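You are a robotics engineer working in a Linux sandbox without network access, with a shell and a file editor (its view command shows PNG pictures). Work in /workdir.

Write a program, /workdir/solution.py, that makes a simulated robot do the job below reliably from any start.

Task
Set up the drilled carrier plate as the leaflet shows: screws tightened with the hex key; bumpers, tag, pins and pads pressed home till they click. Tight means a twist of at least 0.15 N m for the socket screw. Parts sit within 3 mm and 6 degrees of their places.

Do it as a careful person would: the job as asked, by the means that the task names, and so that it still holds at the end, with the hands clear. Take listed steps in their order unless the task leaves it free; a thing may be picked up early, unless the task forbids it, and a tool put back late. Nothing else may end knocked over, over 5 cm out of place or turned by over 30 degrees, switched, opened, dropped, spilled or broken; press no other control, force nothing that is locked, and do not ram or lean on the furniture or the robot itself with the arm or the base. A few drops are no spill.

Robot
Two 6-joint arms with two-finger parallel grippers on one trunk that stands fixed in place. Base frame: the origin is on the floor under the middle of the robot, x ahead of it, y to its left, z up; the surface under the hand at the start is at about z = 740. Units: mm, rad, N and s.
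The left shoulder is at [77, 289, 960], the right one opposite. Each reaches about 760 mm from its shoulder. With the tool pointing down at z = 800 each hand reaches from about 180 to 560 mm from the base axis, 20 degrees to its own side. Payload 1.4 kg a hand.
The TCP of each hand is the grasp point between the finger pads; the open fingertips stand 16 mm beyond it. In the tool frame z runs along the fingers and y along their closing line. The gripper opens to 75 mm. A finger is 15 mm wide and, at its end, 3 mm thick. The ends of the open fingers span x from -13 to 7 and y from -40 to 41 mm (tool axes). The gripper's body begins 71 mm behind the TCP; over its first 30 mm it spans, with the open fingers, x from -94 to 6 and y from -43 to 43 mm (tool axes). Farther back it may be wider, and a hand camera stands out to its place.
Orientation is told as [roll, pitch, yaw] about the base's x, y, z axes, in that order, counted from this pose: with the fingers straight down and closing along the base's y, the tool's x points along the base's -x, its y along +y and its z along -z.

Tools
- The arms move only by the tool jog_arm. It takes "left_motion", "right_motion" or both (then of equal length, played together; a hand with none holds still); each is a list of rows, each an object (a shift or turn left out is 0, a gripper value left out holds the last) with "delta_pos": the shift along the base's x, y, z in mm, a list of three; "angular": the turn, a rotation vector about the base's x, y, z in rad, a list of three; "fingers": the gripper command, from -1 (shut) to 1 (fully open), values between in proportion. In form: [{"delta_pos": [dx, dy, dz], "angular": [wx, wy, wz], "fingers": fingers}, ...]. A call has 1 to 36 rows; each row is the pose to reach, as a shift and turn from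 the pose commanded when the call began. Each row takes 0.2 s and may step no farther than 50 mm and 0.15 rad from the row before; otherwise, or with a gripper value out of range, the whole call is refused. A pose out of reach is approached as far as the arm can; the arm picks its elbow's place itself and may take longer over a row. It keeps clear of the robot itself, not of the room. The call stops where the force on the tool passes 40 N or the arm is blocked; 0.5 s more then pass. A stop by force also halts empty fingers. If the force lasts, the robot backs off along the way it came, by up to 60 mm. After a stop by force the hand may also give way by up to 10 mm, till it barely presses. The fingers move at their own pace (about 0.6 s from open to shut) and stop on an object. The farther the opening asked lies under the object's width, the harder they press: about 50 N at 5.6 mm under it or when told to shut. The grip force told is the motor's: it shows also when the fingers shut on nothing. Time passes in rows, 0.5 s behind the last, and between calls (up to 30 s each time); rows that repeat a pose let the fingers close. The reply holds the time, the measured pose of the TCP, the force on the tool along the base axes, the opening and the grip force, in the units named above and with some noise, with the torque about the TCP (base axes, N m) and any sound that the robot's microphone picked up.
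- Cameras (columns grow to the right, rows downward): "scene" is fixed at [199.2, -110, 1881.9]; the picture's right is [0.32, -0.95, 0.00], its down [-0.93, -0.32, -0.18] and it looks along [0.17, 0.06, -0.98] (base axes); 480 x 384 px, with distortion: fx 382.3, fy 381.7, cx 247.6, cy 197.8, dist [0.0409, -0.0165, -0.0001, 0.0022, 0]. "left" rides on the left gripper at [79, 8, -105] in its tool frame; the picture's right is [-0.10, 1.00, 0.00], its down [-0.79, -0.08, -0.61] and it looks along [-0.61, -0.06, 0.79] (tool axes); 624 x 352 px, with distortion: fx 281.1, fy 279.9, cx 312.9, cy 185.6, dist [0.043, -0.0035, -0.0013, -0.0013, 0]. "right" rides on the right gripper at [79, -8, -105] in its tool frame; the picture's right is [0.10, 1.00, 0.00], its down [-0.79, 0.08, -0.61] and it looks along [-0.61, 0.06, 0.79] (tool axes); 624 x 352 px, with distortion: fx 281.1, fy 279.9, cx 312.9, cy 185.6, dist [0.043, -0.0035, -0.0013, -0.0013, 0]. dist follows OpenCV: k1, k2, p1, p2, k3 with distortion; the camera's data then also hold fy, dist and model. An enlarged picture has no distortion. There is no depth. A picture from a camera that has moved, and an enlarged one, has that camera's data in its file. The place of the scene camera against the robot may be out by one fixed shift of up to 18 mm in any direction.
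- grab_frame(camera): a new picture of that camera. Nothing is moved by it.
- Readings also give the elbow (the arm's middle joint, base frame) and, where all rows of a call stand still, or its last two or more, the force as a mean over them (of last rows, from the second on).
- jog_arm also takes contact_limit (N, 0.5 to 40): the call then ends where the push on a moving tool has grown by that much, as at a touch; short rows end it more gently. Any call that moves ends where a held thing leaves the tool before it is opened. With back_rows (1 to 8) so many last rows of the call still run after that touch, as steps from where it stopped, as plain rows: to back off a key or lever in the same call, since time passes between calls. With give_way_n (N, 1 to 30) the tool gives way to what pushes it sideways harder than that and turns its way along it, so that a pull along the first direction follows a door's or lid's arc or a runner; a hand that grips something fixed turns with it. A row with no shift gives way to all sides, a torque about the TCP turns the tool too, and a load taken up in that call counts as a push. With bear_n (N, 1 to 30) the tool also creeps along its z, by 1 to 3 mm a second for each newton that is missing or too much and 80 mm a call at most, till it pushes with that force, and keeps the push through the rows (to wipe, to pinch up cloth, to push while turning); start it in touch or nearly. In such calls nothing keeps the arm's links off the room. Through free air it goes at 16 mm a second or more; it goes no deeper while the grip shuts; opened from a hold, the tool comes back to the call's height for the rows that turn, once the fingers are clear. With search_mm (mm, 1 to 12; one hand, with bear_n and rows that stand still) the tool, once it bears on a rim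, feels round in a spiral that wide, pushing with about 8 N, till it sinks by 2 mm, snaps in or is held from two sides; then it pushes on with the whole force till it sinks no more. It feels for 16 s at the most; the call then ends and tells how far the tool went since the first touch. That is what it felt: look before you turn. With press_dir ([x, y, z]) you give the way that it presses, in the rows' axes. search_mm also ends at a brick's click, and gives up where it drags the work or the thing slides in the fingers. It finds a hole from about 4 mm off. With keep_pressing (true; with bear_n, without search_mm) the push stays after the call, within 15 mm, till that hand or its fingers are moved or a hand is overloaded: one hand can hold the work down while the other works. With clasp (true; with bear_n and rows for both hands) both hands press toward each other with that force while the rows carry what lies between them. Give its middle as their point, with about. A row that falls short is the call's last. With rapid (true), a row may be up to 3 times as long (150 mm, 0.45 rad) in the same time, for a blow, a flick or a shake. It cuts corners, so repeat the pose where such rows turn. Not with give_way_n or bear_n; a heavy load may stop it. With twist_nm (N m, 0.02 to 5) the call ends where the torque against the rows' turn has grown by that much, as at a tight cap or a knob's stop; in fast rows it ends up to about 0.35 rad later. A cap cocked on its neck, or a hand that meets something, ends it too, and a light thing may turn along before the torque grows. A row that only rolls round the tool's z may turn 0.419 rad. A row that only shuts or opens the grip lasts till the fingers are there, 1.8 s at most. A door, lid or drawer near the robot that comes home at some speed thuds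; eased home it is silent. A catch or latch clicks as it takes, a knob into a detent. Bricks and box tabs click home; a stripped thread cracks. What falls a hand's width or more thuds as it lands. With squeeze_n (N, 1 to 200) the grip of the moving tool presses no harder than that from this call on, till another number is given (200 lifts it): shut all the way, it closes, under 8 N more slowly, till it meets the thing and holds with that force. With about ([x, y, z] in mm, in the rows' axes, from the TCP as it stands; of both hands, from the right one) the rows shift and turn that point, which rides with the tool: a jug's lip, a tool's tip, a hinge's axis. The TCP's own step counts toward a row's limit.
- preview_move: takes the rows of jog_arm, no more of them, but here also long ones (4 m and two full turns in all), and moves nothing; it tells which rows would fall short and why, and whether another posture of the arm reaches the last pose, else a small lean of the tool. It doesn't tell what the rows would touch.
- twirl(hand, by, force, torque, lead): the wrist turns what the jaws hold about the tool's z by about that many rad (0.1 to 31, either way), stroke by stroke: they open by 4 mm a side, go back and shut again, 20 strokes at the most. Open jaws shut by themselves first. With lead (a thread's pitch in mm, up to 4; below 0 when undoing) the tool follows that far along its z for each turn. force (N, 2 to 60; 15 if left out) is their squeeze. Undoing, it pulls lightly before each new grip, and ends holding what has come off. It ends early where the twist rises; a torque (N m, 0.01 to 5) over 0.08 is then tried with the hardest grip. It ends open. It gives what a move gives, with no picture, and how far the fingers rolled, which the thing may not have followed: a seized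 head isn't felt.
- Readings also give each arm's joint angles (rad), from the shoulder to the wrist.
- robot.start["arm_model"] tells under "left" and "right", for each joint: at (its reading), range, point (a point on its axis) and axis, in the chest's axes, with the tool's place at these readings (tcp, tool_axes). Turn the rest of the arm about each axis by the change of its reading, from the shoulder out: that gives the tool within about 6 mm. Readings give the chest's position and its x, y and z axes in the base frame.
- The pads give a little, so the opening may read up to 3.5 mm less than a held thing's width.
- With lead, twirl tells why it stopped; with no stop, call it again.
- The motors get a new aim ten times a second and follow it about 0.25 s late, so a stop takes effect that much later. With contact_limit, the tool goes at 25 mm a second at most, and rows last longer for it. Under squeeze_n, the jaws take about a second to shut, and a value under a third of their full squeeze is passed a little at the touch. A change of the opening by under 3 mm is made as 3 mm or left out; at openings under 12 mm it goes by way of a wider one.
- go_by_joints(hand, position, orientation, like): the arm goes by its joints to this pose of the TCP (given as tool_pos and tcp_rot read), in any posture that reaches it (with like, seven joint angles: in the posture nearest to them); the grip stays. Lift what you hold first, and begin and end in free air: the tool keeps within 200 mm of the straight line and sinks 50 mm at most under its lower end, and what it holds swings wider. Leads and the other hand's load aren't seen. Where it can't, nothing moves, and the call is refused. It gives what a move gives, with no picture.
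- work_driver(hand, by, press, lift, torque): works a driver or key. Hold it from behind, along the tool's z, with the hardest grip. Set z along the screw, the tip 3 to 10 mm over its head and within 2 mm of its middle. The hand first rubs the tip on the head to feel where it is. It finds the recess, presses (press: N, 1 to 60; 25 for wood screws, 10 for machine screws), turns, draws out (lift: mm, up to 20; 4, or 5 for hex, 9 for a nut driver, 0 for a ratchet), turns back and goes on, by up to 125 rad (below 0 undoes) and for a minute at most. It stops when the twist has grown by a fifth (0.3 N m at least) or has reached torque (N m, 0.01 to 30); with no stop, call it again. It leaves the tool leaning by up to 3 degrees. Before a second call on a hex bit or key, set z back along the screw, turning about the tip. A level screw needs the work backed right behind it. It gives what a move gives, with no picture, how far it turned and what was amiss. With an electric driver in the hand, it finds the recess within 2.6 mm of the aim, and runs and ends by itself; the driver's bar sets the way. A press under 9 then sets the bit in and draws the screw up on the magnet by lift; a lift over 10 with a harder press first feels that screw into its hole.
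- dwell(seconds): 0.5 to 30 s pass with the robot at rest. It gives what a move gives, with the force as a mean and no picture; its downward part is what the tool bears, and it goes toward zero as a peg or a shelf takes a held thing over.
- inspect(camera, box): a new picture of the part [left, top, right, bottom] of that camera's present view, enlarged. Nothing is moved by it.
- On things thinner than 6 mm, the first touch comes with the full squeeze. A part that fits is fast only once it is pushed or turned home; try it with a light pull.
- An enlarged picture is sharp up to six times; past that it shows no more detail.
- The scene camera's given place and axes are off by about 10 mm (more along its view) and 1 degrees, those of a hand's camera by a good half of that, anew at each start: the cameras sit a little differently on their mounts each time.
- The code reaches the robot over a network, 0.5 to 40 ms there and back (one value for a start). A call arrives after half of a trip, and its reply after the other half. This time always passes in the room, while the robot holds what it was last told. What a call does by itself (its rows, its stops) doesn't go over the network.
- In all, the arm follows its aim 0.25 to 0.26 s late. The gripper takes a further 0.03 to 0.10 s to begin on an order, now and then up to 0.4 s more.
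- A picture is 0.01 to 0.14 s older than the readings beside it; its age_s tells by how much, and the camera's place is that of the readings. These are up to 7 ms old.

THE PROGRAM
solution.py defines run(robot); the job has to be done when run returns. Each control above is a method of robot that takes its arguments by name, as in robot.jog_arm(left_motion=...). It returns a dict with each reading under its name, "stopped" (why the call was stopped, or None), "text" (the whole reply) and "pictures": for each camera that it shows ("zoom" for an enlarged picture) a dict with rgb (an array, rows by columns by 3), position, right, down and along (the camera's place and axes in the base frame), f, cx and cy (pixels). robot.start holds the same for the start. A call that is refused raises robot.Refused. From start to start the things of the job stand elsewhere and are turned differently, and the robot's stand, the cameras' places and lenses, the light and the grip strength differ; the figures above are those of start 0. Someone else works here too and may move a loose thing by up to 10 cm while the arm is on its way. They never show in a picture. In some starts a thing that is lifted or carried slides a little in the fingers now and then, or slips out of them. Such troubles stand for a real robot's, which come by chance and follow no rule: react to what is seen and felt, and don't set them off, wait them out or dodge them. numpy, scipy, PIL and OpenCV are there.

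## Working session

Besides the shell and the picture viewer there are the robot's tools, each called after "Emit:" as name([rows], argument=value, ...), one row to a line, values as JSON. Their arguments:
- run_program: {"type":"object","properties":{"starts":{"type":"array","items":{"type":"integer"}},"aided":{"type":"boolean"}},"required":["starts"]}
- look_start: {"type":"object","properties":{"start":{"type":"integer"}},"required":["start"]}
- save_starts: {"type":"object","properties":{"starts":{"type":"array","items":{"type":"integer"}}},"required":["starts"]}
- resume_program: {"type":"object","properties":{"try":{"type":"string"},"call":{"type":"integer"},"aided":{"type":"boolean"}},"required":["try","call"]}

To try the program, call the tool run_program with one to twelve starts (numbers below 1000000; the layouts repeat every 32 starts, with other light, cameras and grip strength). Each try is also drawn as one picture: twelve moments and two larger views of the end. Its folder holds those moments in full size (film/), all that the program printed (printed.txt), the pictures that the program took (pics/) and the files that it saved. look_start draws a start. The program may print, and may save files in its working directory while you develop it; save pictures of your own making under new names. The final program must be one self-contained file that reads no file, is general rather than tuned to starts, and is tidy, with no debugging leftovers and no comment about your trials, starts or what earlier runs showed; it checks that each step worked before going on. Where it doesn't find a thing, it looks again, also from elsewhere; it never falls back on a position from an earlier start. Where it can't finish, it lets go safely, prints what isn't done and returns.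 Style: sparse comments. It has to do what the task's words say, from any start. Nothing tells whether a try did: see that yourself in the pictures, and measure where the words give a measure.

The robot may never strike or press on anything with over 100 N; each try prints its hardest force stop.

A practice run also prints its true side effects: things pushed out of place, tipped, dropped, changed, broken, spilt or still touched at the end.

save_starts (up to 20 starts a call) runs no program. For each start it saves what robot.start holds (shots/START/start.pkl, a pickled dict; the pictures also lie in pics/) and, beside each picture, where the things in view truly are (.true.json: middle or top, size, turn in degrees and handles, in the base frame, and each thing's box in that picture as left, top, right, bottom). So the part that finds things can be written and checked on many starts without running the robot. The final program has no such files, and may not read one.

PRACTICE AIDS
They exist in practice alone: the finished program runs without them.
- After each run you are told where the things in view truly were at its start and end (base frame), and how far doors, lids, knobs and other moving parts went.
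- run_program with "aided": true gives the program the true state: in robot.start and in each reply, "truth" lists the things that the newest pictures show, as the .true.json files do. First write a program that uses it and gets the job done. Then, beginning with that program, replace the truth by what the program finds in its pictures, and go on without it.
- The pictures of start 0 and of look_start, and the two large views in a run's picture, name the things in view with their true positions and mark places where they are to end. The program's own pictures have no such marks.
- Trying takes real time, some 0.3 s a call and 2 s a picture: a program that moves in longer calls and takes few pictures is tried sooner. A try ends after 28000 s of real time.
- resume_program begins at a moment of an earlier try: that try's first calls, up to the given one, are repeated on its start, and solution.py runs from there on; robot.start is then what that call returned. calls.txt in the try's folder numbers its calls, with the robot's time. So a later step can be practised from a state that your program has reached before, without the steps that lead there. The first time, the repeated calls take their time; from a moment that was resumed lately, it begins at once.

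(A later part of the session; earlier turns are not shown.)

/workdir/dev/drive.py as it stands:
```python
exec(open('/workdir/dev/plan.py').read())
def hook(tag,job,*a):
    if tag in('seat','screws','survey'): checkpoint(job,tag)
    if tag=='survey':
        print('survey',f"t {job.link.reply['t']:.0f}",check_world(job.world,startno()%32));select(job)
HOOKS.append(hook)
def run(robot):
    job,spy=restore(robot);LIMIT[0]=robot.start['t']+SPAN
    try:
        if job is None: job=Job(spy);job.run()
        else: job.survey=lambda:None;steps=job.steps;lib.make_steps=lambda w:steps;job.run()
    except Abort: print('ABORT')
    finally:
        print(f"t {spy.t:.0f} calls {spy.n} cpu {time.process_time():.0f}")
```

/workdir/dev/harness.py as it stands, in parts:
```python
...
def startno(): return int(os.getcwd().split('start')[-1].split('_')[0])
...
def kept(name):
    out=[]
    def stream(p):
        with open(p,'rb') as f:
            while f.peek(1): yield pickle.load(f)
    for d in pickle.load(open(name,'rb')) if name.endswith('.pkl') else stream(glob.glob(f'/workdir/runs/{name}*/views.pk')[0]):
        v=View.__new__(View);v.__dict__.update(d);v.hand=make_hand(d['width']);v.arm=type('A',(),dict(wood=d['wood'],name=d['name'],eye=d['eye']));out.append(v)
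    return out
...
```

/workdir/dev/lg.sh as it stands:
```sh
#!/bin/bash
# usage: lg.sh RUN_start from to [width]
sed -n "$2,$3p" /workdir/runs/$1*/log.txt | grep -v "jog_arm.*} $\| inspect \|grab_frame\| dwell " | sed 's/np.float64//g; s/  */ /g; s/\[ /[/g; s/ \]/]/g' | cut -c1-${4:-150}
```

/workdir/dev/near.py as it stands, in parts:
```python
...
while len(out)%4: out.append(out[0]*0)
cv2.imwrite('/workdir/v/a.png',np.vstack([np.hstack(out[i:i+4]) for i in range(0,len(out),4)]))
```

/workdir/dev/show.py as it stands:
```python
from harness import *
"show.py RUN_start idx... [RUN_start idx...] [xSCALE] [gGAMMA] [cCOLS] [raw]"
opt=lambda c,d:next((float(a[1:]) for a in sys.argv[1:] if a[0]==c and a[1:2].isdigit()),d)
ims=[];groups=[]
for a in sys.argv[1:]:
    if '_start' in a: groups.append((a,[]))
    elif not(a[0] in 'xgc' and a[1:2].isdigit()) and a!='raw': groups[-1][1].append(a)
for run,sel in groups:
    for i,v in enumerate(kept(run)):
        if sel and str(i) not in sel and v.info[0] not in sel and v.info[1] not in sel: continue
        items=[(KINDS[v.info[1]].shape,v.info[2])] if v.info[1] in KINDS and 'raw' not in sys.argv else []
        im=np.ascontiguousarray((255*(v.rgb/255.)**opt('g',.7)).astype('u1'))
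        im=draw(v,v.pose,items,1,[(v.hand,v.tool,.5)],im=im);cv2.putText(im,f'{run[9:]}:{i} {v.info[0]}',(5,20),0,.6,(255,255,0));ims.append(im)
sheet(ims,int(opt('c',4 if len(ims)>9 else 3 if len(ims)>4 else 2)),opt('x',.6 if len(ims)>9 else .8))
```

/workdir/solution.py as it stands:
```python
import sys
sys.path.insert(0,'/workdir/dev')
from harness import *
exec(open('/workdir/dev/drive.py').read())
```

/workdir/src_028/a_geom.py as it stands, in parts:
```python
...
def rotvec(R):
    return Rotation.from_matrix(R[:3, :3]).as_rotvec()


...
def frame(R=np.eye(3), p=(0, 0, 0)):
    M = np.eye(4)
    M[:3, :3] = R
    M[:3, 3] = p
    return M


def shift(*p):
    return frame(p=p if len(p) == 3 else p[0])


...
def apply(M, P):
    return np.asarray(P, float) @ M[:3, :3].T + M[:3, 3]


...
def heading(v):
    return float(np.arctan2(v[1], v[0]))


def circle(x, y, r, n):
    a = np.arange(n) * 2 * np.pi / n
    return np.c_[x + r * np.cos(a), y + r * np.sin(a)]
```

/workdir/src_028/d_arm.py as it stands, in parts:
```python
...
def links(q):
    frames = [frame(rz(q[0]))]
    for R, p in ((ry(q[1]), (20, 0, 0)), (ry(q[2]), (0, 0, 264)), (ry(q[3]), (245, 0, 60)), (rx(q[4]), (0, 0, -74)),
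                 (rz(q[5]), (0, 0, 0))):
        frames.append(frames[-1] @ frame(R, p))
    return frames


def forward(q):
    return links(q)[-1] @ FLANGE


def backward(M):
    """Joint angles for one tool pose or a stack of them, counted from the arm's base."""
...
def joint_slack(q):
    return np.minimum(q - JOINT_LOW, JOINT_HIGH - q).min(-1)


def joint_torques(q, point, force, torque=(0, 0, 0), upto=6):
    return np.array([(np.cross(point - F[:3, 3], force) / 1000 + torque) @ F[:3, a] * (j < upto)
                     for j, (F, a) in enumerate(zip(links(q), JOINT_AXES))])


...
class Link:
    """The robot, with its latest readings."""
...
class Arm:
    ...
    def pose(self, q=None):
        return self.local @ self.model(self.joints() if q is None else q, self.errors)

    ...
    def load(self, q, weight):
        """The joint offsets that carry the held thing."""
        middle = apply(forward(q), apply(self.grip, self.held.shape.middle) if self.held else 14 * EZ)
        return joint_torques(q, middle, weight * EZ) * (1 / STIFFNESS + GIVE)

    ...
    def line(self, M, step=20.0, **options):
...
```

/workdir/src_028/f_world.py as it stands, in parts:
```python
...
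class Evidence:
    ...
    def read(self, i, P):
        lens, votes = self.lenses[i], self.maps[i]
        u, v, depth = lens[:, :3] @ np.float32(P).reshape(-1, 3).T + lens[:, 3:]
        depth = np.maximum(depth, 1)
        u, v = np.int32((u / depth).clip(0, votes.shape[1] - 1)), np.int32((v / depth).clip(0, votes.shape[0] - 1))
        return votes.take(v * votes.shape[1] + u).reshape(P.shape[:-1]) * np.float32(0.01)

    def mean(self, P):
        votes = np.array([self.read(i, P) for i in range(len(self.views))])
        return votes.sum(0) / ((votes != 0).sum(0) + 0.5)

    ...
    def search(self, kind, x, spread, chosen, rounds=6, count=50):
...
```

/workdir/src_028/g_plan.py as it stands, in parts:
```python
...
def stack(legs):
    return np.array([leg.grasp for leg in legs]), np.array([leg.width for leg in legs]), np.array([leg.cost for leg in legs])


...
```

```bash
cd /workdir/dev; export OMP_NUM_THREADS=1 OPENBLAS_NUM_THREADS=1; cat > t101.py <<'E'
from harness import *
import json
np.set_printoptions(precision=2,suppress=True)
def show(run,call):
    # pictures near the call
    L=open(glob.glob(f'/workdir/runs/{run}/log.txt')[0]).read().split('\n')
    i=next(i for i,l in enumerate(L) if l.startswith(f'{call} jog_arm'))
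    v=next(int(l[2:].split()[0]) for l in L[i::-1] if l.startswith('[v'))
    V=kept(run)[v];T=V.tool
    b=BASES[V.arm.name];q=V.joints
    print(run,call,V.arm.name,'tcp',T[:3,3],'z',T[:3,2],'q',q,'wrist',apply(T,(-44,0,-166)),'cam',V.pose[:3,3],'x94',apply(T,(-94,0,-80)))
    for F in links(q)[2:4]: print('   ',F[:3,3]+b)
show('028_start105',579);show('028_start105',1007);show('027_start73',983);show('027_start74',1036)
E
python t101.py; grep -n "def make_hand" -A22 ../src/b_shapes.py
```

```text
028_start105 579 left tcp [348.7   74.73 793.17] z [ 0.62  0.   -0.78] q [-0.78  0.37  0.73 -1.58  0.44  0.72] wrist [280.35  74.57 950.71] cam [226.24  89.02 826.55] x94 [372.89  74.5  914.21]
    [ 142.04  218.8  1206.15]
    [ 259.23  102.83 1015.25]
028_start105 1007 right tcp [ 167.42 -262.88  930.73] z [-0.    0.01 -1.  ] q [ 0.5  -0.47  0.81 -0.32  0.02  0.53] wrist [ 189.68 -225.76 1096.91] cam [ 138.35 -331.14 1033.89] x94 [ 214.69 -182.03 1011.13]
    [ -28.29 -348.17 1194.86]
    [ 192.07 -227.94 1170.09]
027_start73 983 right tcp [330.24 182.5  796.73] z [ 0.51  0.13 -0.85] q [ 1.13  1.03 -0.54 -0.86 -0.41 -0.82] wrist [282.17 170.02 961.12] cam [221.43 145.42 841.64] x94 [367.01 192.21 914.16]
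    [ 163.84  -77.05 1096.55]
    [ 267.11  144.67 1034.89]
027_start74 1036 right tcp [340.72 173.73 831.64] z [ 0.5   0.14 -0.85] q [ 1.12  0.98 -0.6  -0.84 -0.42 -0.83] wrist [293.53 160.22 996.21] cam [209.69 131.75 877.87] x94 [378.22 182.31 948.93]
    [ 165.39  -84.49 1106.08]
    [ 275.03  139.71 1069.44]
238:def make_hand(width):
239-    """The left gripper in its tool frame at this opening; its edges are the fingers' outline as the hand camera sees it."""
240-    hand = Shape()
241-    for side in (1, -1):
242-        def at(*points):
243-            return [(x, side * (y + width / 2), z) for x, y, z in points]
244-        for a, b, gap in (((5.5, 3.35, 13), (6.6, 7.8, -13.75), 1), ((6.6, 7.8, -13.75), (5.1, 20.75, -40), 2),
245-                          ((5, 1.2, 16.5), (5, 2.2, 16.5), 0.15)):
246-            hand.add_line(*at(a, b), EX, EX, gap, dark=-side)
247-        for a, b, gap in (((-6.2, 0, 15), (4.7, 0.15, 16), 1), ((-31, 0.3, -15), (-6.2, 0, 15), 2)):
248-            hand.add_line(*at(a, b), -side * EY, -side * EY, gap, dark=-side)
249-        knee = [(7, 0, -14), (7, 8, -14), (-32, 0, -14), (-32, 8, -14)]
250-        hand.add_solid(at((6, 0, 16), (6, 3, 16), (-6.5, 0, 16), (-6.5, 3, 16), *knee))
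251-        hand.add_solid(at(*knee, (7, 0, -62), (7, 31, -55), (7, 31, -71), (7, 0, -71), (-92, 0, -71), (-92, 31, -71),
252-                          (-88, 0, -48), (-88, 24, -48)))
253-    hand.add_solid(box(-95, 7, -44, 44, -92, -66))
254-    hand.add_solid(prism(circle(-44, 0, 38, 10), -215, -92))
255-    hand.add_solid(box(-11, 11, -11, 11, -11, 11) @ ry(-0.657).T + (88.5, 10, -118.5))
256-    hand.add_solid(np.vstack([box(-10, -10, -5, 5, -131, -121), box(85, 85, 5, 15, -124, -114)]))
257-    return hand
258-
259-
260-def make_rack():
```

View /workdir/runs/028_start105/film/07_1070s.png

```text
The path /workdir/runs/028_start105/film/07_1070s.png does not exist. Please provide a valid path.
```

```bash
ls /workdir/runs/028_start105/film/
```

```text
00_0s.png
01_39s.png
02_90s.png
03_176s.png
04_274s.png
05_429s.png
06_603s.png
07_931s.png
08_1092s.png
09_1284s.png
10_1580s.png
11_1789s.png
```

```bash
cd /workdir; cp solution.py dev/stub.py; cat > dev/ex6.py <<'E'
def run(robot):
    link=Link(robot);arms=[Arm(link,n) for n in BASES];rng=np.random.default_rng(startno());out=[];t0=time.time()
    while time.time()-t0<200 and len(out)<600:
        arm=arms[rng.integers(2)];s=arm.mirror[1]
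        y=s*rng.uniform(-260,480);z=rng.uniform(750,830) if rng.random()<.6 else rng.uniform(830,1030)
        p=np.array([480,y,z]);lean=rng.uniform(-.3,1.1);side=rng.uniform(-.3,.3)
        R=rz(heading(p-(130,0,0)-arm.base)+rng.uniform(-1.3,1.3))@ry(-lean)@rx(side)@DOWN
        poses=[frame(R,p-(9*i,0,0)) for i in range(40)]
        ok=np.array([joint_slack(backward(shift(-arm.base)@M))>.06 for M in poses])
        if ok.sum()<8: continue
        a=np.argmax(ok);b=a+np.argmin(np.r_[ok[a:],False])
        poses=poses[a:b][-26:]
        if poses[-1][0,3]>330 or len(poses)<5: continue
        q0=backward(shift(-arm.base)@arm.sent);q1=backward(shift(-arm.base)@poses[0])
        poses=[shift(arm.base)@forward(q0+(q1-q0)*k/8) for k in range(1,8)]+poses
        rows=[{'delta_pos':(M[:3,3]-arm.sent[:3,3]).tolist(),'angular':rotvec(M[:3,:3]@arm.sent[:3,:3].T).tolist()} for M in poses]
        try: text=robot.preview_move(**{arm.name+'_motion':rows})['text']
        except robot.Refused as e: text='REFUSED '+str(e)
        out.append((arm.name,np.array(poses),text))
    pickle.dump(out,open(f'/workdir/dev/ex6_{startno()}.pkl','wb'));print(len(out),[o[2][:300] for o in out[:3]])
E
sed -i 's/drive.py/ex6.py/' solution.py; cat solution.py
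```

```text
import sys
sys.path.insert(0,'/workdir/dev')
from harness import *
exec(open('/workdir/dev/ex6.py').read())
```

Emit:
run_program(starts=[0])

```text
start 0: the program ran to its end; ended at 10 s after 451 calls; force stops 0; side effects: none; picture: runs/029_start0/film.png
truly, at the start (base frame, mm): tall rest post middle [414.0, 237.0, 776.0], turned -124.0 degrees; tall rest post middle [291.0, 165.0, 776.0], turned 169.0 degrees; short rest post middle [289.0, 355.0, 766.0], turned 116.0 degrees; short rest post middle [275.0, 302.0, 766.0], turned -35.0 degrees; end guide middle [464.0, -449.0, 749.0], turned -19.0 degrees; end guide middle [655.0, -388.0, 749.0], turned 153.0 degrees; rest pad middle [597.0, -49.0, 747.0], turned 4.0 degrees; rest pad middle [496.0, -141.0, 747.0], turned 92.0 degrees; rest pad middle [340.0, -182.0, 755.0], turned 68.0 degrees; rest pad middle [280.0, -227.0, 747.0], turned -113.0 degrees; thin locating pin middle [407.0, 338.0, 792.0], turned -89.0 degrees; thick locating pin middle [350.0, 500.0, 752.0], turned 113.0 degrees; round data tag middle [442.0, 457.0, 751.0], turned 156.0 degrees; corner bumper middle [413.0, -359.0, 757.0], turned 11.0 degrees; corner bumper middle [498.0, -195.0, 749.0], turned 140.0 degrees; corner bumper middle [572.0, -209.0, 749.0], turned -111.0 degrees
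truly, at the end (base frame, mm): tall rest post middle [414.0, 237.0, 776.0], turned -124.0 degrees; tall rest post middle [291.0, 165.0, 776.0], turned 169.0 degrees; short rest post middle [289.0, 355.0, 766.0], turned 116.0 degrees; short rest post middle [275.0, 302.0, 766.0], turned -35.0 degrees; end guide middle [464.0, -449.0, 749.0], turned -19.0 degrees; end guide middle [655.0, -388.0, 749.0], turned 153.0 degrees; rest pad middle [597.0, -49.0, 747.0], turned 4.0 degrees; rest pad middle [496.0, -141.0, 747.0], turned 92.0 degrees; rest pad middle [340.0, -182.0, 755.0], turned 68.0 degrees; rest pad middle [280.0, -227.0, 747.0], turned -113.0 degrees; thin locating pin middle [407.0, 338.0, 792.0], turned -89.0 degrees; thick locating pin middle [350.0, 500.0, 752.0], turned 113.0 degrees; round data tag middle [442.0, 457.0, 751.0], turned 156.0 degrees; corner bumper middle [413.0, -359.0, 757.0], turned 11.0 degrees; corner bumper middle [498.0, -195.0, 749.0], turned 140.0 degrees; corner bumper middle [572.0, -209.0, 749.0], turned -111.0 degrees
451 ["right hand would fall short: row 23, 24, 25, 26, 27, 28, 29, 30, 31, 32, 33 (row 23: the arm would meet the robot's body; short by 12.0 mm and 0.0 rad; no clear posture reaches the last pose from here)", 'every row is in reach', "right hand would fall short: row 21, 22, 23, 24, 25, 26, 27, 28, 29, 30, 31, 32, 33 (row 21: the arm would meet the robot's body; short by 8.0 mm and 0.0 rad; no clear posture reaches the last pose from here)"]
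```

```bash
cd /workdir/dev; cp stub.py ../solution.py; export OMP_NUM_THREADS=1 OPENBLAS_NUM_THREADS=1; cat > t102.py <<'E'
from harness import *
import collections
np.set_printoptions(precision=0,suppress=True)
D=pickle.load(open('ex6_0.pkl','rb'))
print(collections.Counter(re.sub(r'[\d.,]+ ?','',t.split('(')[-1])[:70] for _,_,t in D).most_common(8))
good=[];bad=[]
for name,P,t in D:
    m=re.search(r"short: row (\d+).*\(row \d+: the arm would meet the robot's body",t)
    if t.startswith('every'): good+=[(name,M) for M in P[7:]]
    elif m:
        k=int(m[1])-1
        good+=[(name,M) for M in P[7:k]]
        if k>7: bad.append((name,P[k]))
print(len(good),len(bad))
pickle.dump((good,bad),open('body.pkl','wb'))
im=np.full((620,1300,3),255,'u1')
def pts(name,M):
    s=1 if name=='left' else -1
    q=backward(shift(-BASES[name])@M);L=links(q)
    return dict(cam=apply(M,(88,10*s,-118)),tcp=M[:3,3],wrist=apply(M,(-44,0,-166)),w4=L[3][:3,3]+BASES[name],q=q)
for name,M in good[::3]:
    p=pts(name,M)['cam']
    cv2.circle(im,(int(p[1]+650),int(p[0]*1.0+40)),1,(0,180,0),-1) 
for name,M in bad:
    p=pts(name,M)['cam'];c=(0,0,255) if p[2]<880 else (255,0,255) if p[2]<960 else (255,0,0)
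    cv2.circle(im,(int(p[1]+650),int(p[0]*1.0+40)),3,c,-1)
for x in range(0,400,50): cv2.putText(im,str(x),(0,x+44),0,.4,(0,0,0));cv2.line(im,(30,x+40),(1300,x+40),(220,220,220))
for y in range(-600,601,100): cv2.putText(im,str(y),(y+640,12),0,.4,(0,0,0));cv2.line(im,(y+650,15),(y+650,450),(220,220,220))
cv2.imwrite('/workdir/v/a.png',im[:460])
B=[pts(*b) for b in bad]
for b,(n,M) in sorted(zip(B,bad),key=lambda t:-t[0]['cam'][0])[:45]: print(n[0],'cam',b['cam'],'tcp',b['tcp'],'wrist',b['wrist'],'yaw %.2f'%b['q'][0])
E
python t102.py
```

```text
[("row : the arm would meet the robot's body; short by mm and rad; no cle", 270), ('every row is in reach', 91), ('row : the arm would meet the other arm; short by mm and rad; no clear ', 75), ('row : the arm would meet the other arm; short by mm and rad; another p', 13), ("row : the arm would meet the robot's body; short by mm and rad; anothe", 2)]
6565 272
l cam [313. -97. 807.] tcp [ 201. -191.  829.] wrist [ 304. -119.  946.] yaw -1.04
l cam [301. -62. 838.] tcp [ 237. -171.  761.] wrist [ 258. -159.  931.] yaw -1.16
l cam [288.  57. 944.] tcp [273.   9. 806.] wrist [205. -57. 949.] yaw -1.18
l cam [282.  32. 816.] tcp [201. -86. 781.] wrist [264. -42. 934.] yaw -1.03
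l cam [273. 132. 753.] tcp [210.   0. 774.] wrist [261. 114. 892.] yaw -0.75
l cam [268. -79. 869.] tcp [ 210. -206.  820.] wrist [ 230. -154.  982.] yaw -1.21
r cam [ 254. -231.  782.] tcp [210. -92. 757.] wrist [ 251. -165.  907.] yaw 0.61
l cam [252.  19. 850.] tcp [ 237. -113.  785.] wrist [219. -73. 951.] yaw -1.17
r cam [ 251. -193.  809.] tcp [210. -52. 821.] wrist [ 241. -165.  946.] yaw 0.64
l cam [249. 168. 858.] tcp [219.  32. 810.] wrist [212.  93. 970.] yaw -0.94
l cam [247. 270. 867.] tcp [210. 153. 784.] wrist [251. 156. 951.] yaw -0.64
l cam [246.  -8. 823.] tcp [ 201. -147.  802.] wrist [247. -71. 949.] yaw -1.10
l cam [245. -72. 804.] tcp [ 237. -214.  768.] wrist [ 216. -142.  922.] yaw -1.23
l cam [238.  15. 873.] tcp [ 201. -127.  856.] wrist [ 202.  -34. 1000.] yaw -1.17
l cam [235. 194. 959.] tcp [237. 119. 833.] wrist [198.  62. 990.] yaw -1.05
l cam [233. 162. 893.] tcp [219.  55. 793.] wrist [239.  40. 963.] yaw -0.97
r cam [ 233. -309.  855.] tcp [ 219. -201.  756.] wrist [ 225. -189.  927.] yaw 0.59
l cam [233. 272. 881.] tcp [210. 160. 787.] wrist [236. 154. 957.] yaw -0.69
l cam [231.  -2. 971.] tcp [219. -91. 854.] wrist [ 165. -118. 1015.] yaw -1.32
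l cam [229.   1. 792.] tcp [ 228. -146.  786.] wrist [214. -45. 924.] yaw -1.15
l cam [226.  25. 932.] tcp [201. -68. 821.] wrist [ 243. -105.  984.] yaw -1.15
l cam [226. -50. 854.] tcp [ 210. -178.  782.] wrist [ 233. -152.  950.] yaw -1.21
r cam [ 225. -188.  850.] tcp [219. -41. 839.] wrist [ 212. -137.  981.] yaw 0.82
r cam [ 221. -356.  930.] tcp [ 210. -445.  813.] wrist [ 222. -488.  978.] yaw -0.86
l cam [220.  72. 945.] tcp [201. -15. 827.] wrist [253. -59. 984.] yaw -1.08
l cam [219. 200. 799.] tcp [228.  53. 800.] wrist [215. 160. 934.] yaw -0.73
r cam [ 218. -279.  840.] tcp [ 219. -135.  807.] wrist [ 225. -209.  962.] yaw 0.50
r cam [ 218. -270.  899.] tcp [ 228. -163.  798.] wrist [ 219. -147.  968.] yaw 0.77
r cam [ 215. -278.  932.] tcp [ 228. -224.  795.] wrist [ 209. -137.  942.] yaw 0.83
l cam [215.  55. 856.] tcp [219. -92. 847.] wrist [194.   5. 986.] yaw -1.14
l cam [214. 128. 874.] tcp [219.  -7. 816.] wrist [216.  37. 982.] yaw -1.04
l cam [213. 142. 885.] tcp [210.  40. 779.] wrist [256.  21. 943.] yaw -0.96
r cam [ 213. -295.  905.] tcp [ 219. -374.  781.] wrist [ 234. -429.  943.] yaw -0.64
l cam [ 213. -102.  743.] tcp [ 228. -247.  765.] wrist [ 222. -121.  882.] yaw -1.20
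r cam [ 213. -386.  857.] tcp [ 228. -270.  767.] wrist [ 222. -272.  939.] yaw 0.17
r cam [ 211. -169.  950.] tcp [201. -99. 820.] wrist [237. -33. 974.] yaw 0.99
l cam [210. -89. 874.] tcp [ 129. -213.  876.] wrist [ 202. -132. 1008.] yaw -1.25
r cam [ 210. -268.  802.] tcp [ 219. -412.  772.] wrist [ 216. -335.  926.] yaw -0.22
l cam [208. 275. 905.] tcp [210. 157. 817.] wrist [220. 163. 989.] yaw -0.71
l cam [208. -73. 921.] tcp [ 201. -203.  852.] wrist [ 240. -171. 1016.] yaw -1.21
r cam [ 207. -334.  881.] tcp [ 237. -227.  783.] wrist [ 193. -212.  949.] yaw 0.59
l cam [207. 203. 846.] tcp [228.  76. 774.] wrist [222. 102. 943.] yaw -0.88
l cam [206.  53. 891.] tcp [210. -36. 773.] wrist [257. -71. 935.] yaw -1.08
l cam [204. 208. 874.] tcp [237.  88. 795.] wrist [188.  97. 959.] yaw -1.01
l cam [ 203. -101.  851.] tcp [ 228. -239.  804.] wrist [ 206. -184.  965.] yaw -1.28
```

View /workdir/v/a.png

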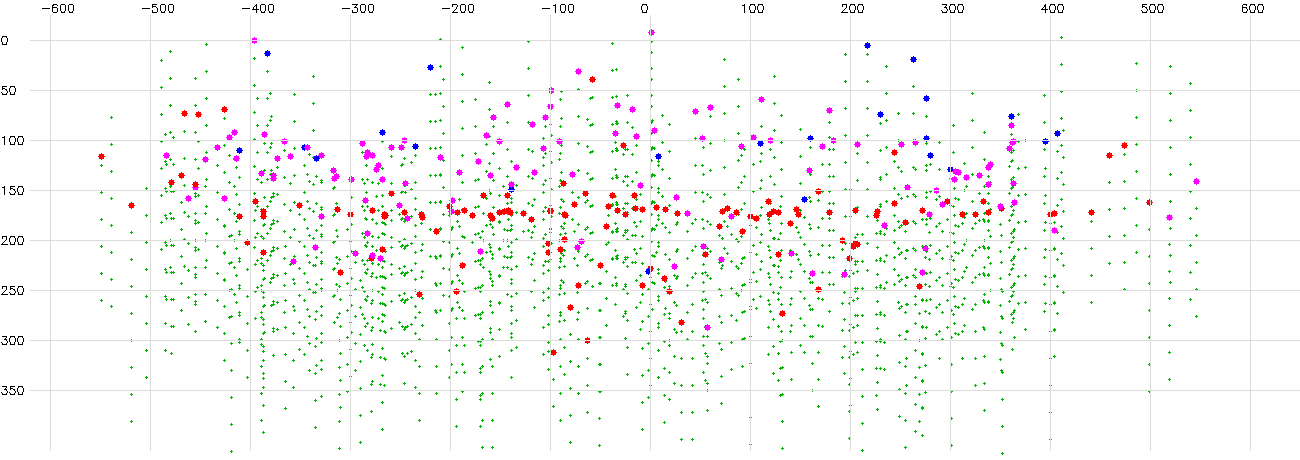

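```bash
cd /workdir/dev; export OMP_NUM_THREADS=1 OPENBLAS_NUM_THREADS=1; cat > t103.py <<'E'
from harness import *
from scipy.optimize import minimize
np.set_printoptions(precision=0,suppress=True)
good,bad=pickle.load(open('body.pkl','rb'))
S=np.array([(0,0,5),(88,10,-118),(-44,0,-166),(-44,40,-70),(-44,-40,-70),(0,40,5),(0,-40,5)],float)
def prep(L):
    P=np.array([apply(M,S*(1,1 if n=='left' else -1,1))*(1,1 if n=='left' else -1,1) for n,M in L])
    Q=[backward(shift(-BASES[n])@M) for n,M in L]
    F=np.array([[(links(q)[k][:3,3]+BASES[n])*(1,1 if n=='left' else -1,1) for k in (2,3)] for q,(n,M) in zip(Q,L)])
    return np.concatenate([P,F,F.mean(1,keepdims=True)],1),np.array([q[0]*(-1 if n=='left' else 1) for q,(n,M) in zip(Q,L)])
G,gy=prep(good);B,by=prep(bad)
def sd(P,X,Y,Z):
    d=np.stack([P[...,0]-X,abs(P[...,1])-Y,P[...,2]-Z],-1);return norm(np.maximum(d,0),axis=-1)+np.minimum(d.max(-1),0)
def parts(P,x):
    r=x[[0,1,2,3,3,4,4,5,5,5]]
    col=np.stack([np.hypot(P[...,0]-60,abs(P[...,1])-300)-x[11],P[...,2]-x[12]],-1)
    return np.stack([sd(P,150,x[6],x[7]),sd(P,x[8],x[9],2000),norm(np.maximum(col,0),axis=-1)+np.minimum(col.max(-1),0)],-1)-r[:,None]
def clear(P,x): return parts(P,x).min((1,2))
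def loss(x): return np.log1p((np.maximum(-clear(G,x),0)/4)**2).sum()*.5+np.log1p((np.maximum(abs(clear(B,x)+4)-4,0)/4)**2).sum()
x=np.array([20,25,45,25,20,45,430,870,70,150,0,50,1040.])
for _ in range(2): x=minimize(loss,x,method='Powell',options=dict(maxiter=6,xtol=1e-2)).x
print(x,loss(x))
c=clear(B,x);print('bad',np.percentile(c,[5,25,50,75,90,95,99]));print('good',np.percentile(clear(G,x),[0,.2,1,2]))
import collections
print(collections.Counter(np.unravel_index(p.argmin(),p.shape) for p in parts(B,x)))
for i in np.argsort(-c)[:14]: print(bad[i][0][0],round(c[i]),'tcp',B[i,0],'cam',B[i,1],'wr',B[i,2],'el',B[i,7],'w4',B[i,8],round(by[i],2))
print('max good yaw',np.sort(gy)[-5:].round(2).tolist(),(gy>1.1).sum(),(gy>1.2).sum())
pickle.dump(x,open('bodyx.pkl','wb'))
for run,vi,q in (('105',0,[-0.78,0.37,0.73,-1.58,0.44,0.72]),('73',1,[1.13,1.03,-0.54,-0.86,-0.41,-0.82])):
    q=np.array(q);n=['left','right'][vi]
    for f in (0,7,11,16,24,30):
        push=joint_torques(q,apply(forward(q),(0,0,25)),-f*EZ)*(1/STIFFNESS+GIVE);push*=min(1,MOST_LAG/max(abs(push).max(),1e-9))
        M=shift(BASES[n])@forward(q+push);P,_=prep([(n,M)]);p=parts(P,x)[0]
        print(run,f,M[:3,3],P[0,1],round(p.min()),np.unravel_index(p.argmin(),p.shape))
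E
python t103.py | sed 's/np.int64//g'
```

```text
[  -3.   24. -133.   46.   22. -148.  428.  850.  -32.  150.    0.   48. 1002.] 192.50196865642005
bad [-15.  -7.  -2.   3.   8.  11.  16.]
good [-19.  -9.  -1.   1.]
Counter({((1), (0)): 80, ((6), (0)): 64, ((4), (0)): 44, ((1), (2)): 33, ((5), (0)): 33, ((3), (0)): 10, ((6), (2)): 3, ((5), (2)): 2, ((4), (2)): 1, ((1), (1)): 1, ((3), (2)): 1})
l 18 tcp [220. 235. 813.] cam [144. 338. 894.] wr [207. 254. 988.] el [ -10.  322. 1207.] w4 [ 184.  261. 1058.] 0.3
l 17 tcp [231. 399. 802.] cam [106. 475. 841.] wr [166. 435. 962.] el [  55.  294. 1223.] w4 [ 159.  427. 1035.] -0.9
l 16 tcp [212.  14. 823.] cam [106.  92. 898.] wr [173.  15. 995.] el [  90.  224. 1217.] w4 [ 164.   36. 1065.] 1.2
r 16 tcp [277. 417. 755.] cam [136. 468. 738.] wr [156. 459. 877.] el [ 131.  417. 1197.] w4 [142. 435. 946.] -1.03
r 16 tcp [203. 147. 813.] cam [ 84. 118. 903.] wr [189. 156. 989.] el [  50.  312. 1222.] w4 [ 180.  166. 1062.] 0.84
l 14 tcp [211. 239. 802.] cam [100. 183. 888.] wr [198. 230. 978.] el [  14.  323. 1214.] w4 [ 186.  236. 1051.] 0.47
r 14 tcp [229. 300. 824.] cam [160. 198. 911.] wr [194. 304. 997.] el [ -47.  297. 1191.] w4 [ 173.  303. 1068.] -0.03
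r 14 tcp [212. 319. 823.] cam [119. 413. 897.] wr [191. 345. 996.] el [ -28.  270. 1199.] w4 [ 177.  340. 1069.] -0.33
r 13 tcp [220. 406. 801.] cam [147. 454. 925.] wr [221. 341. 965.] el [  38.  294. 1220.] w4 [ 206.  338. 1038.] -0.25
r 13 tcp [220. 313. 818.] cam [140. 267. 939.] wr [216. 377. 983.] el [  38.  289. 1220.] w4 [ 211.  374. 1057.] -0.46
l 13 tcp [ 211. -130.  774.] cam [134. -78. 893.] wr [ 222. -175.  944.] el [ 144.   55. 1072.] w4 [ 224. -178. 1018.] 1.24
l 12 tcp [165. 249. 905.] cam [  98.  276. 1038.] wr [ 202.  185. 1065.] el [  24.  329. 1216.] w4 [ 211.  178. 1139.] 0.68
l 12 tcp [220. -91. 849.] cam [231.  -2. 971.] wr [ 165. -118. 1015.] el [ 104.  124. 1169.] w4 [ 163. -108. 1088.] 1.32
l 12 tcp [211. 121. 763.] cam [131. 159. 886.] wr [222.  61. 929.] el [ 136.  189. 1198.] w4 [ 225.   56. 1003.] 0.98
max good yaw [1.61, 1.62, 1.63, 1.65, 1.68] 620 323
105 0 [347.  78. 790.] [206.  83. 832.] 32 ((1), (0))
105 7 [321.  96. 768.] [186. 100. 826.] 11 ((1), (0))
105 11 [306. 106. 757.] [174. 109. 824.] 0 ((1), (0))
105 16 [286. 120. 746.] [160. 120. 823.] -14 ((1), (0))
105 24 [254. 142. 732.] [139. 137. 824.] -36 ((1), (0))
105 30 [229. 159. 726.] [123. 149. 828.] -46 ((1), (0))
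73 0 [328. 181. 800.] [ 197. -139.  855.] 23 ((1), (0))
73 7 [310. 157. 763.] [ 186. -120.  832.] 11 ((1), (0))
73 11 [300. 142. 743.] [ 179. -109.  821.] 5 ((1), (0))
73 16 [287. 122. 721.] [170. -95. 808.] -4 ((1), (0))
73 24 [264.  89. 691.] [157. -72. 791.] -17 ((1), (0))
73 30 [247.  63. 672.] [147. -56. 780.] -27 ((1), (0))
```

```bash
cd /workdir/dev; bash lg.sh 028_start105 1055 1107 150 | grep -v "^\[v"; bash lg.sh 028_start105 120 150 150 | grep -v "^\[v"; grep -n "lies=" ../src/b_shapes.py | cut -c1-80; sed -n 307,311p ../src/b_shapes.py
```

```text
===== tag tag [('left', False, 28, 4)] lean 38.0 3.4 t 1004.7
examine tag 0.8 0.73 159 [2.93 -0.8 1.57] [0.32 -38.64]
examine tag 0.76 0.73 157 [-0.04 -0.98 0.05] [-0.06 -38.62]
miss [-0.42 -0.41 -0.06 -0.03 0.11 0.18]
closed 26.2 28 53.9 [0.7 0.99 -1.56 -0.19 -0.23 -0.48]
held tag 0.75 147 [-0.06 0.08 -0.31 0.18 0.92 -0.14]
held tag 0.76 129 [-0.12 0.02 0.21 -0. -0.07 0.]
plate 0.64 812 [0.77 -0.14 2.06 -0.13 -0.09 0.26]
held tag 0.75 137 [0.01 -0.01 -0.04 0.02 -0.09 -0.01]
plate 0.63 766 [-0.31 -0.65 0.14 0.09 -0.09 -0.33]
hover [1.45 -1.61 14.63] [0. 0. 0.]
settled [-1.18 0.43 12.94]
touch [0.18 0.43 9.]
push 2 [-0.04 -0.37 8.43] [0.15 0.01] F [0.1 0.4 2.] 26.2
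push 4 [0.07 0.11 8.28] [0.3 0.19] F [1.4 -0.7 4.2] 26.2
push 7 [0.47 -0.1 5.96] [0.24 0.27] F [1.1 -0.8 5.3] 26.2
held tag 0.77 123 [0.05 -0. -0.08 0.01 -0.04 -0.01]
plate 0.62 683 [0.22 -0.4 0.37 -0.05 0.06 -0.01]
seen 0.25 0.23 5.58
579 jog_arm 1032.1 w2.8 c100 {'left_motion': 5} left hand out of reach, approached as far as the arm can: row 2 (row 2: the arm would meet the robot's
trouble the arm fell short
===== left end guide [('right', False, 50, 30)] lean 30.0 2.25 t 240.7
examine end guide 0.75 0.9 255 [-1.98 -0.64 3.68] [-0.32 0.41]
examine end guide 0.66 0.84 253 [0.05 -0.1 0.06] [-0.33 0.45]
miss [-0.02 0.05 0.1 0.03 -0.12 0.08]
closed 49.3 50 53.9 [-0.3 0.41 -0.39 -0.04 0.12 -0.08]
held end guide 0.63 231 [0.17 0.01 -0.09 0.24 -1.02 -0.3]
held end guide 0.6 207 [0.59 0.02 0.55 0. -3.36 0.15]
plate 0.65 235 [-1.35 -0.08 -1.36 -0.28 0.2 -0.08]
trouble the end guide has turned in the fingers
===== right end guide [('left', False, 50, 15)] lean 15.0 3.07 t 266.2
287:    def __init__(self, name, colour, count, shape, rests=(0,), stub=0, round
308:             (83, 0, 180), 13, lies=(83, 180))
310:           (0, 42, 90, 180), 10, weight=0.5, lies=(0, 42, 180))
SCREW = Kind('screw', 'black', 2, make_part([(3.2, 0), (3.9, 0.8), (3.9, 25), (6.5, 25), (6.5, 32.6), (6.1, 33)], (33, 3.8, 0.5, 0)),
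             (83, 0, 180), 13, lies=(83, 180))
TAG = Kind('tag', 'brass', 1, make_part([(3, 0), (4, 1), (4, 10), (14, 10), (14, 21), (12, 23)], (23, 8, 1, 1), (23, 6, 1, -1)),
           (0, 42, 90, 180), 10, weight=0.5, lies=(0, 42, 180))
BUMPER = Kind('bumper', 'black', 4, make_part([(14, 0), (14, 18)], (18, 6.2, 0.5, 0), (17, 5.1, 0.7, 1)), (0, 90))
```

```bash
cd /workdir/dev; grep -n "def make_block" -A8 ../src/b_shapes.py; export OMP_NUM_THREADS=1; python ky.py 028_start99 75 | cut -c1-120; grep -h "^turn " ../runs/028_start*/log.txt | sed 's/[][]/ /g' | awk '$11>0.25{print $3,$4,$5}' | python -c "
import sys,numpy as np
a=np.loadtxt(sys.stdin);print(len(a),np.percentile(np.hypot(a[:,0],a[:,1]),[10,50,90,100]),np.percentile(a[:,2],[0,10,50,90,100]))"
```

```text
267:def make_block():
268-    block = Shape().add_block(box(-34.5, 34.5, -44.5, 44.5, 0, 39))
269-    block.add_ring(0, 0, 39.5, 5, dark=1)
270-    return block
271-
272-
273-def make_shaft(length):
274-    shaft = Shape().add_block(prism(circle(0, 0, 3.44, 6), 0, length), 1)
275-    shaft.rows = shaft.rows[shaft.rows[:, 2] < length]

key left 45.0 v t712.8 L674
examine hex key 0.71 0.86 175 [-2.25  0.65 -1.06] [-0.53 -0.41] v65 t723.3 L679
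examine hex key 0.55 0.52 229 [ 0.24 -0.48  0.45] [ 1.44 -0.25] v66 t725.3 L683
closed 71.1 72 53.9 [-1.12  0.02 -0.5  -0.36 -0.06  0.22] v66 t731.2 L690
tighten [234.28  70.  ] v67 t734.9 L696 SLID (tip 0.37 -1.9,0.0)
 socket 0.00 51 v71
  t-1.1,1.1,4.5 w-1.7,0.1,3.2 (tip 0.70 0.3,-0.1) -> -0.9,2.4 v74
  t-0.2,0.1,5.5 w-0.7,0.5,3.7 (tip 0.80 0.1,-0.1) -> -1.2,-0.6 v77
  t0.5,0.7,3.1 w-0.3,-0.7,-1.3 [216 z-1.3 0.03] [202 z-1.1 0.00] [187 z-1.4 0.13] [176 z-1.3 0.27] [171 z-1.5 0.33] [169
tighten [182.29  90.  ] v80 t779.1 L777 (tip 0.51 0.6,-0.1)
 socket 0.73 38 v84 (tip 0.67 -0.2,-0.1)
  t1.3,1.5,3.6 w-0.7,3.0,3.4 (tip 0.75 0.1,-0.1) -> 0.5,4.1 v90
  t1.2,-1.1,5.2 w1.2,-0.1,-0.6 [143 z-1.3 0.04] [128 z-1.2 0.04] [113 z-1.2 0.02] [98 z-1.2 0.03] [90 z-1.2 0.06] [91 z-
 socket 0.70 38 v94 (tip 0.64 0.2,-0.1)
  t1.4,3.2,5.3 w0.7,2.5,4.0 (tip 0.78 0.1,-0.1) -> 0.9,3.5 v100
  t1.7,-0.4,3.4 w0.8,-0.1,-0.8 [143 z-0.9 0.14] [133 z-0.9 0.29] [129 z-0.9 0.36] [128 z-1.0 0.35] [131 z-1.4 0.04] [132
===== the key block hex key [] lean 44.41 2.76 t 850.4 v103 t850.4 L902 (tip 0.33 0.6,-0.1)
  t-2.2,-8.1,38.3 w-3.5,-7.0,37.1 (tip 0.18 -0.5,-0.0) -> -5.1,-7.0 v109
  t1.5,-1.8,34.3 w6.9,0.3,24.4 (tip -0.22 -2.2,0.0) p0.38/209 -> 13.4,0.5 v112
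  t-3.9,-1.3,39.5 w-5.1,-1.0,39.9 SLID (tip 0.29 -1.2,0.1) p0.29/176 -> -11.3,-0.7 v115
  t1.9,-0.3,35.1 w2.9,0.6,34.5 (tip 0.22 1.7,-0.0) p0.37/194 -> 2.1,0.6 v118
  t-0.3,-0.7,36.2 w-1.6,-0.9,35.1 (tip 0.28 2.0,-0.0) p0.37/192 -> -0.4,-1.1 v121
  t1.1,-0.8,35.3 w1.8,-1.8,35.4 (tip 0.23 -0.1,-0.1) p0.31/189 -> 1.7,-0.2 v124
  t-0.8,1.3,36.0 w-1.1,3.2,34.5 (tip 0.27 0.1,-0.2) p0.33/192 -> -0.9,3.1 v127
  t-0.8,0.4,34.9 w0.7,1.3,34.9 (tip 0.18 -0.1,-0.1) p0.35/192 -> 0.1,0.9 v130
  t-1.0,-1.5,35.3 w-1.0,-1.0,35.0 (tip 0.25 -0.1,-0.2) p0.36/195 -> -1.5,-0.9 v133
  t0.1,-1.5,35.1 w2.1,-0.8,34.7 (tip 0.09 1.0,-0.3) p0.35/195 -> 1.8,-0.1 v136
  t-2.1,-1.5,36.3 w-2.3,-0.2,34.8 (tip 0.21 0.6,-0.4) p0.37/192 -> -3.0,-0.6 v139
  t-0.3,-0.4,35.2 w1.7,1.1,34.7 (tip 0.18 1.3,-0.5) p0.38/188 -> 0.9,1.1 v142
trouble the hex key does not find the hole in its block v142 t961.4 L1095
===== the key block hex key [] lean 45.35 2.93 t 978.5 v142 t978.5 L1104 (tip 0.16 -1.2,-0.5) p0.12/122 (tip 0.19 -1.7,-
  t-7.1,-6.4,42.7 w-7.4,-4.8,42.4 (tip 0.15 -2.0,-0.3) -> -12.4,-5.7 v151
  t-0.3,-2.8,37.5 w-0.5,-1.4,37.5 SLID (tip 0.18 -1.1,-0.4) -> -0.9,-0.5 v154
  t-0.3,0.1,37.0 w17.1,-0.6,13.5 SLID (tip -0.21 4.5,0.1) p0.22/272 -> 26.8,-1.1 v157
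  t6.4,-1.5,33.1 w11.4,-0.7,17.0 SLID (tip -0.09 2.7,0.2) -> 7.9,0.7 v160
  t-7.0,0.2,40.5 w-7.9,2.2,39.9 SLID (tip 0.18 -1.2,-0.2) -> -17.0,0.6 v163
  t0.3,-1.8,33.9 w11.7,-0.8,18.8 (tip -0.26 -0.2,-0.5) p0.34/273 -> 16.8,-1.3 v166
  t-5.8,-1.6,40.4 w-6.9,0.4,40.5 SLID (tip 0.22 -1.0,-0.2) p0.25/155 -> -13.1,0.8 v169
  t-1.4,-0.7,37.0 w-0.4,1.5,35.0 (tip 0.18 0.8,-0.3) p0.33/189 -> -2.1,1.6 v172
  t0.3,-1.0,35.5 w2.0,0.3,35.3 (tip 0.13 1.7,-0.4) p0.36/192 -> 3.2,0.4 v175
  t-1.4,-1.8,34.8 w-1.7,-1.4,34.8 (tip 0.17 1.0,-0.3) p0.33/196 -> -0.9,-1.5 v178
  t-0.3,-2.9,36.7 w0.2,-0.4,34.7 (tip 0.17 0.3,-0.2) p0.34/191 -> 0.9,-0.2 v181
  t-0.2,-1.2,35.8 w-0.3,-1.3,35.0 (tip 0.20 -0.1,-0.2) p0.32/196 -> 0.2,-1.4 v184
trouble the hex key does not find the hole in its block v184 t1099.3 L1310
===== the key block hex key [] lean 44.79 2.83 t 1117.5 v184 t1117.5 L1319 SLID (tip 0.15 0.2,0.1) p0.08/109 (tip 0.22 0
trouble the key block is not seen v190 t1130.0 L1339
===== the key block hex key [] lean 44.83 2.83 t 1150.5 v190 t1150.5 L1348 (tip 0.28 -0.1,0.1) p0.08/80 (tip 0.34 0.0,0.
trouble the key block is not seen v196 t1162.6 L1367
===== the key block hex key [] lean 44.77 2.82 t 1182.2 v196 t1182.2 L1376 (tip 0.25 -0.0,0.1) p0.08/94 (tip 0.15 -0.1,0
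trouble the key block is not seen v202 t1192.4 L1395
53 [0.49677794 1.44267113 2.41702794 3.14663312] [-1.6  -1.49 -1.07 -0.61 -0.29]
```

```bash
cd /workdir/dev; export OMP_NUM_THREADS=1 OPENBLAS_NUM_THREADS=1; bash lg.sh 028_start99 902 945 130; python show.py 028_start99 105 106 108 109 111 112 c3 x0.66 g0.5
```

```text
===== the key block hex key [] lean 44.41 2.76 t 850.4
held hex key 0.81 96 [-0.24 -0.02 0.38 0.06 0.01 -0.08]
[v104 held]
tip 0.46 42 0.33 [0.63 -0.14 0.]
[v105 tip]
plate 0.9 104 [-2.37 -1.33 -2.85 0.17 0.07 -0.27]
[v106 wide]
hover [-0.88 -7.2 42.74] [-0.4 -7.99 0.]
touch [-2.19 -8.12 38.31]
wiggled [-3.55 -7.02 37.08]
held hex key 0.86 86 [0.22 -0. -0.32 0.03 -0. -0.03]
[v107 held]
tip 0.49 42 0.18 [-0.46 -0.04 0.]
[v108 tip]
plate 0.8 193 [0.13 -0.22 0.81 0.02 0.1 0.01]
[v109 wide]
peck 0 [-0.4 -7.99 0.] [-5.07 -7.05 35.] slide [-2.26 0.12 -1.63]
hover [1.87 -1.46 38.16] [2.4 -0.78 0.]
touch [1.48 -1.76 34.26]
wiggled [6.86 0.31 24.45]
held hex key 0.85 68 [-0.78 -0. -1.09 0.01 -0. -0.02]
[v110 held]
tip 0.13 42 -0.22 [-2.25 0.04 0.03]
[v111 tip]
plate 0.38 209 [-0.65 0.45 0.18 0.01 0.18 0.17]
[v112 wide]
peck 1 [0. 0. 0.] [13.36 0.52 27.67] slide [5.22 -0.27 4.]
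hover [-2.34 0.04 43.77] [0. -1.03 0.]
```

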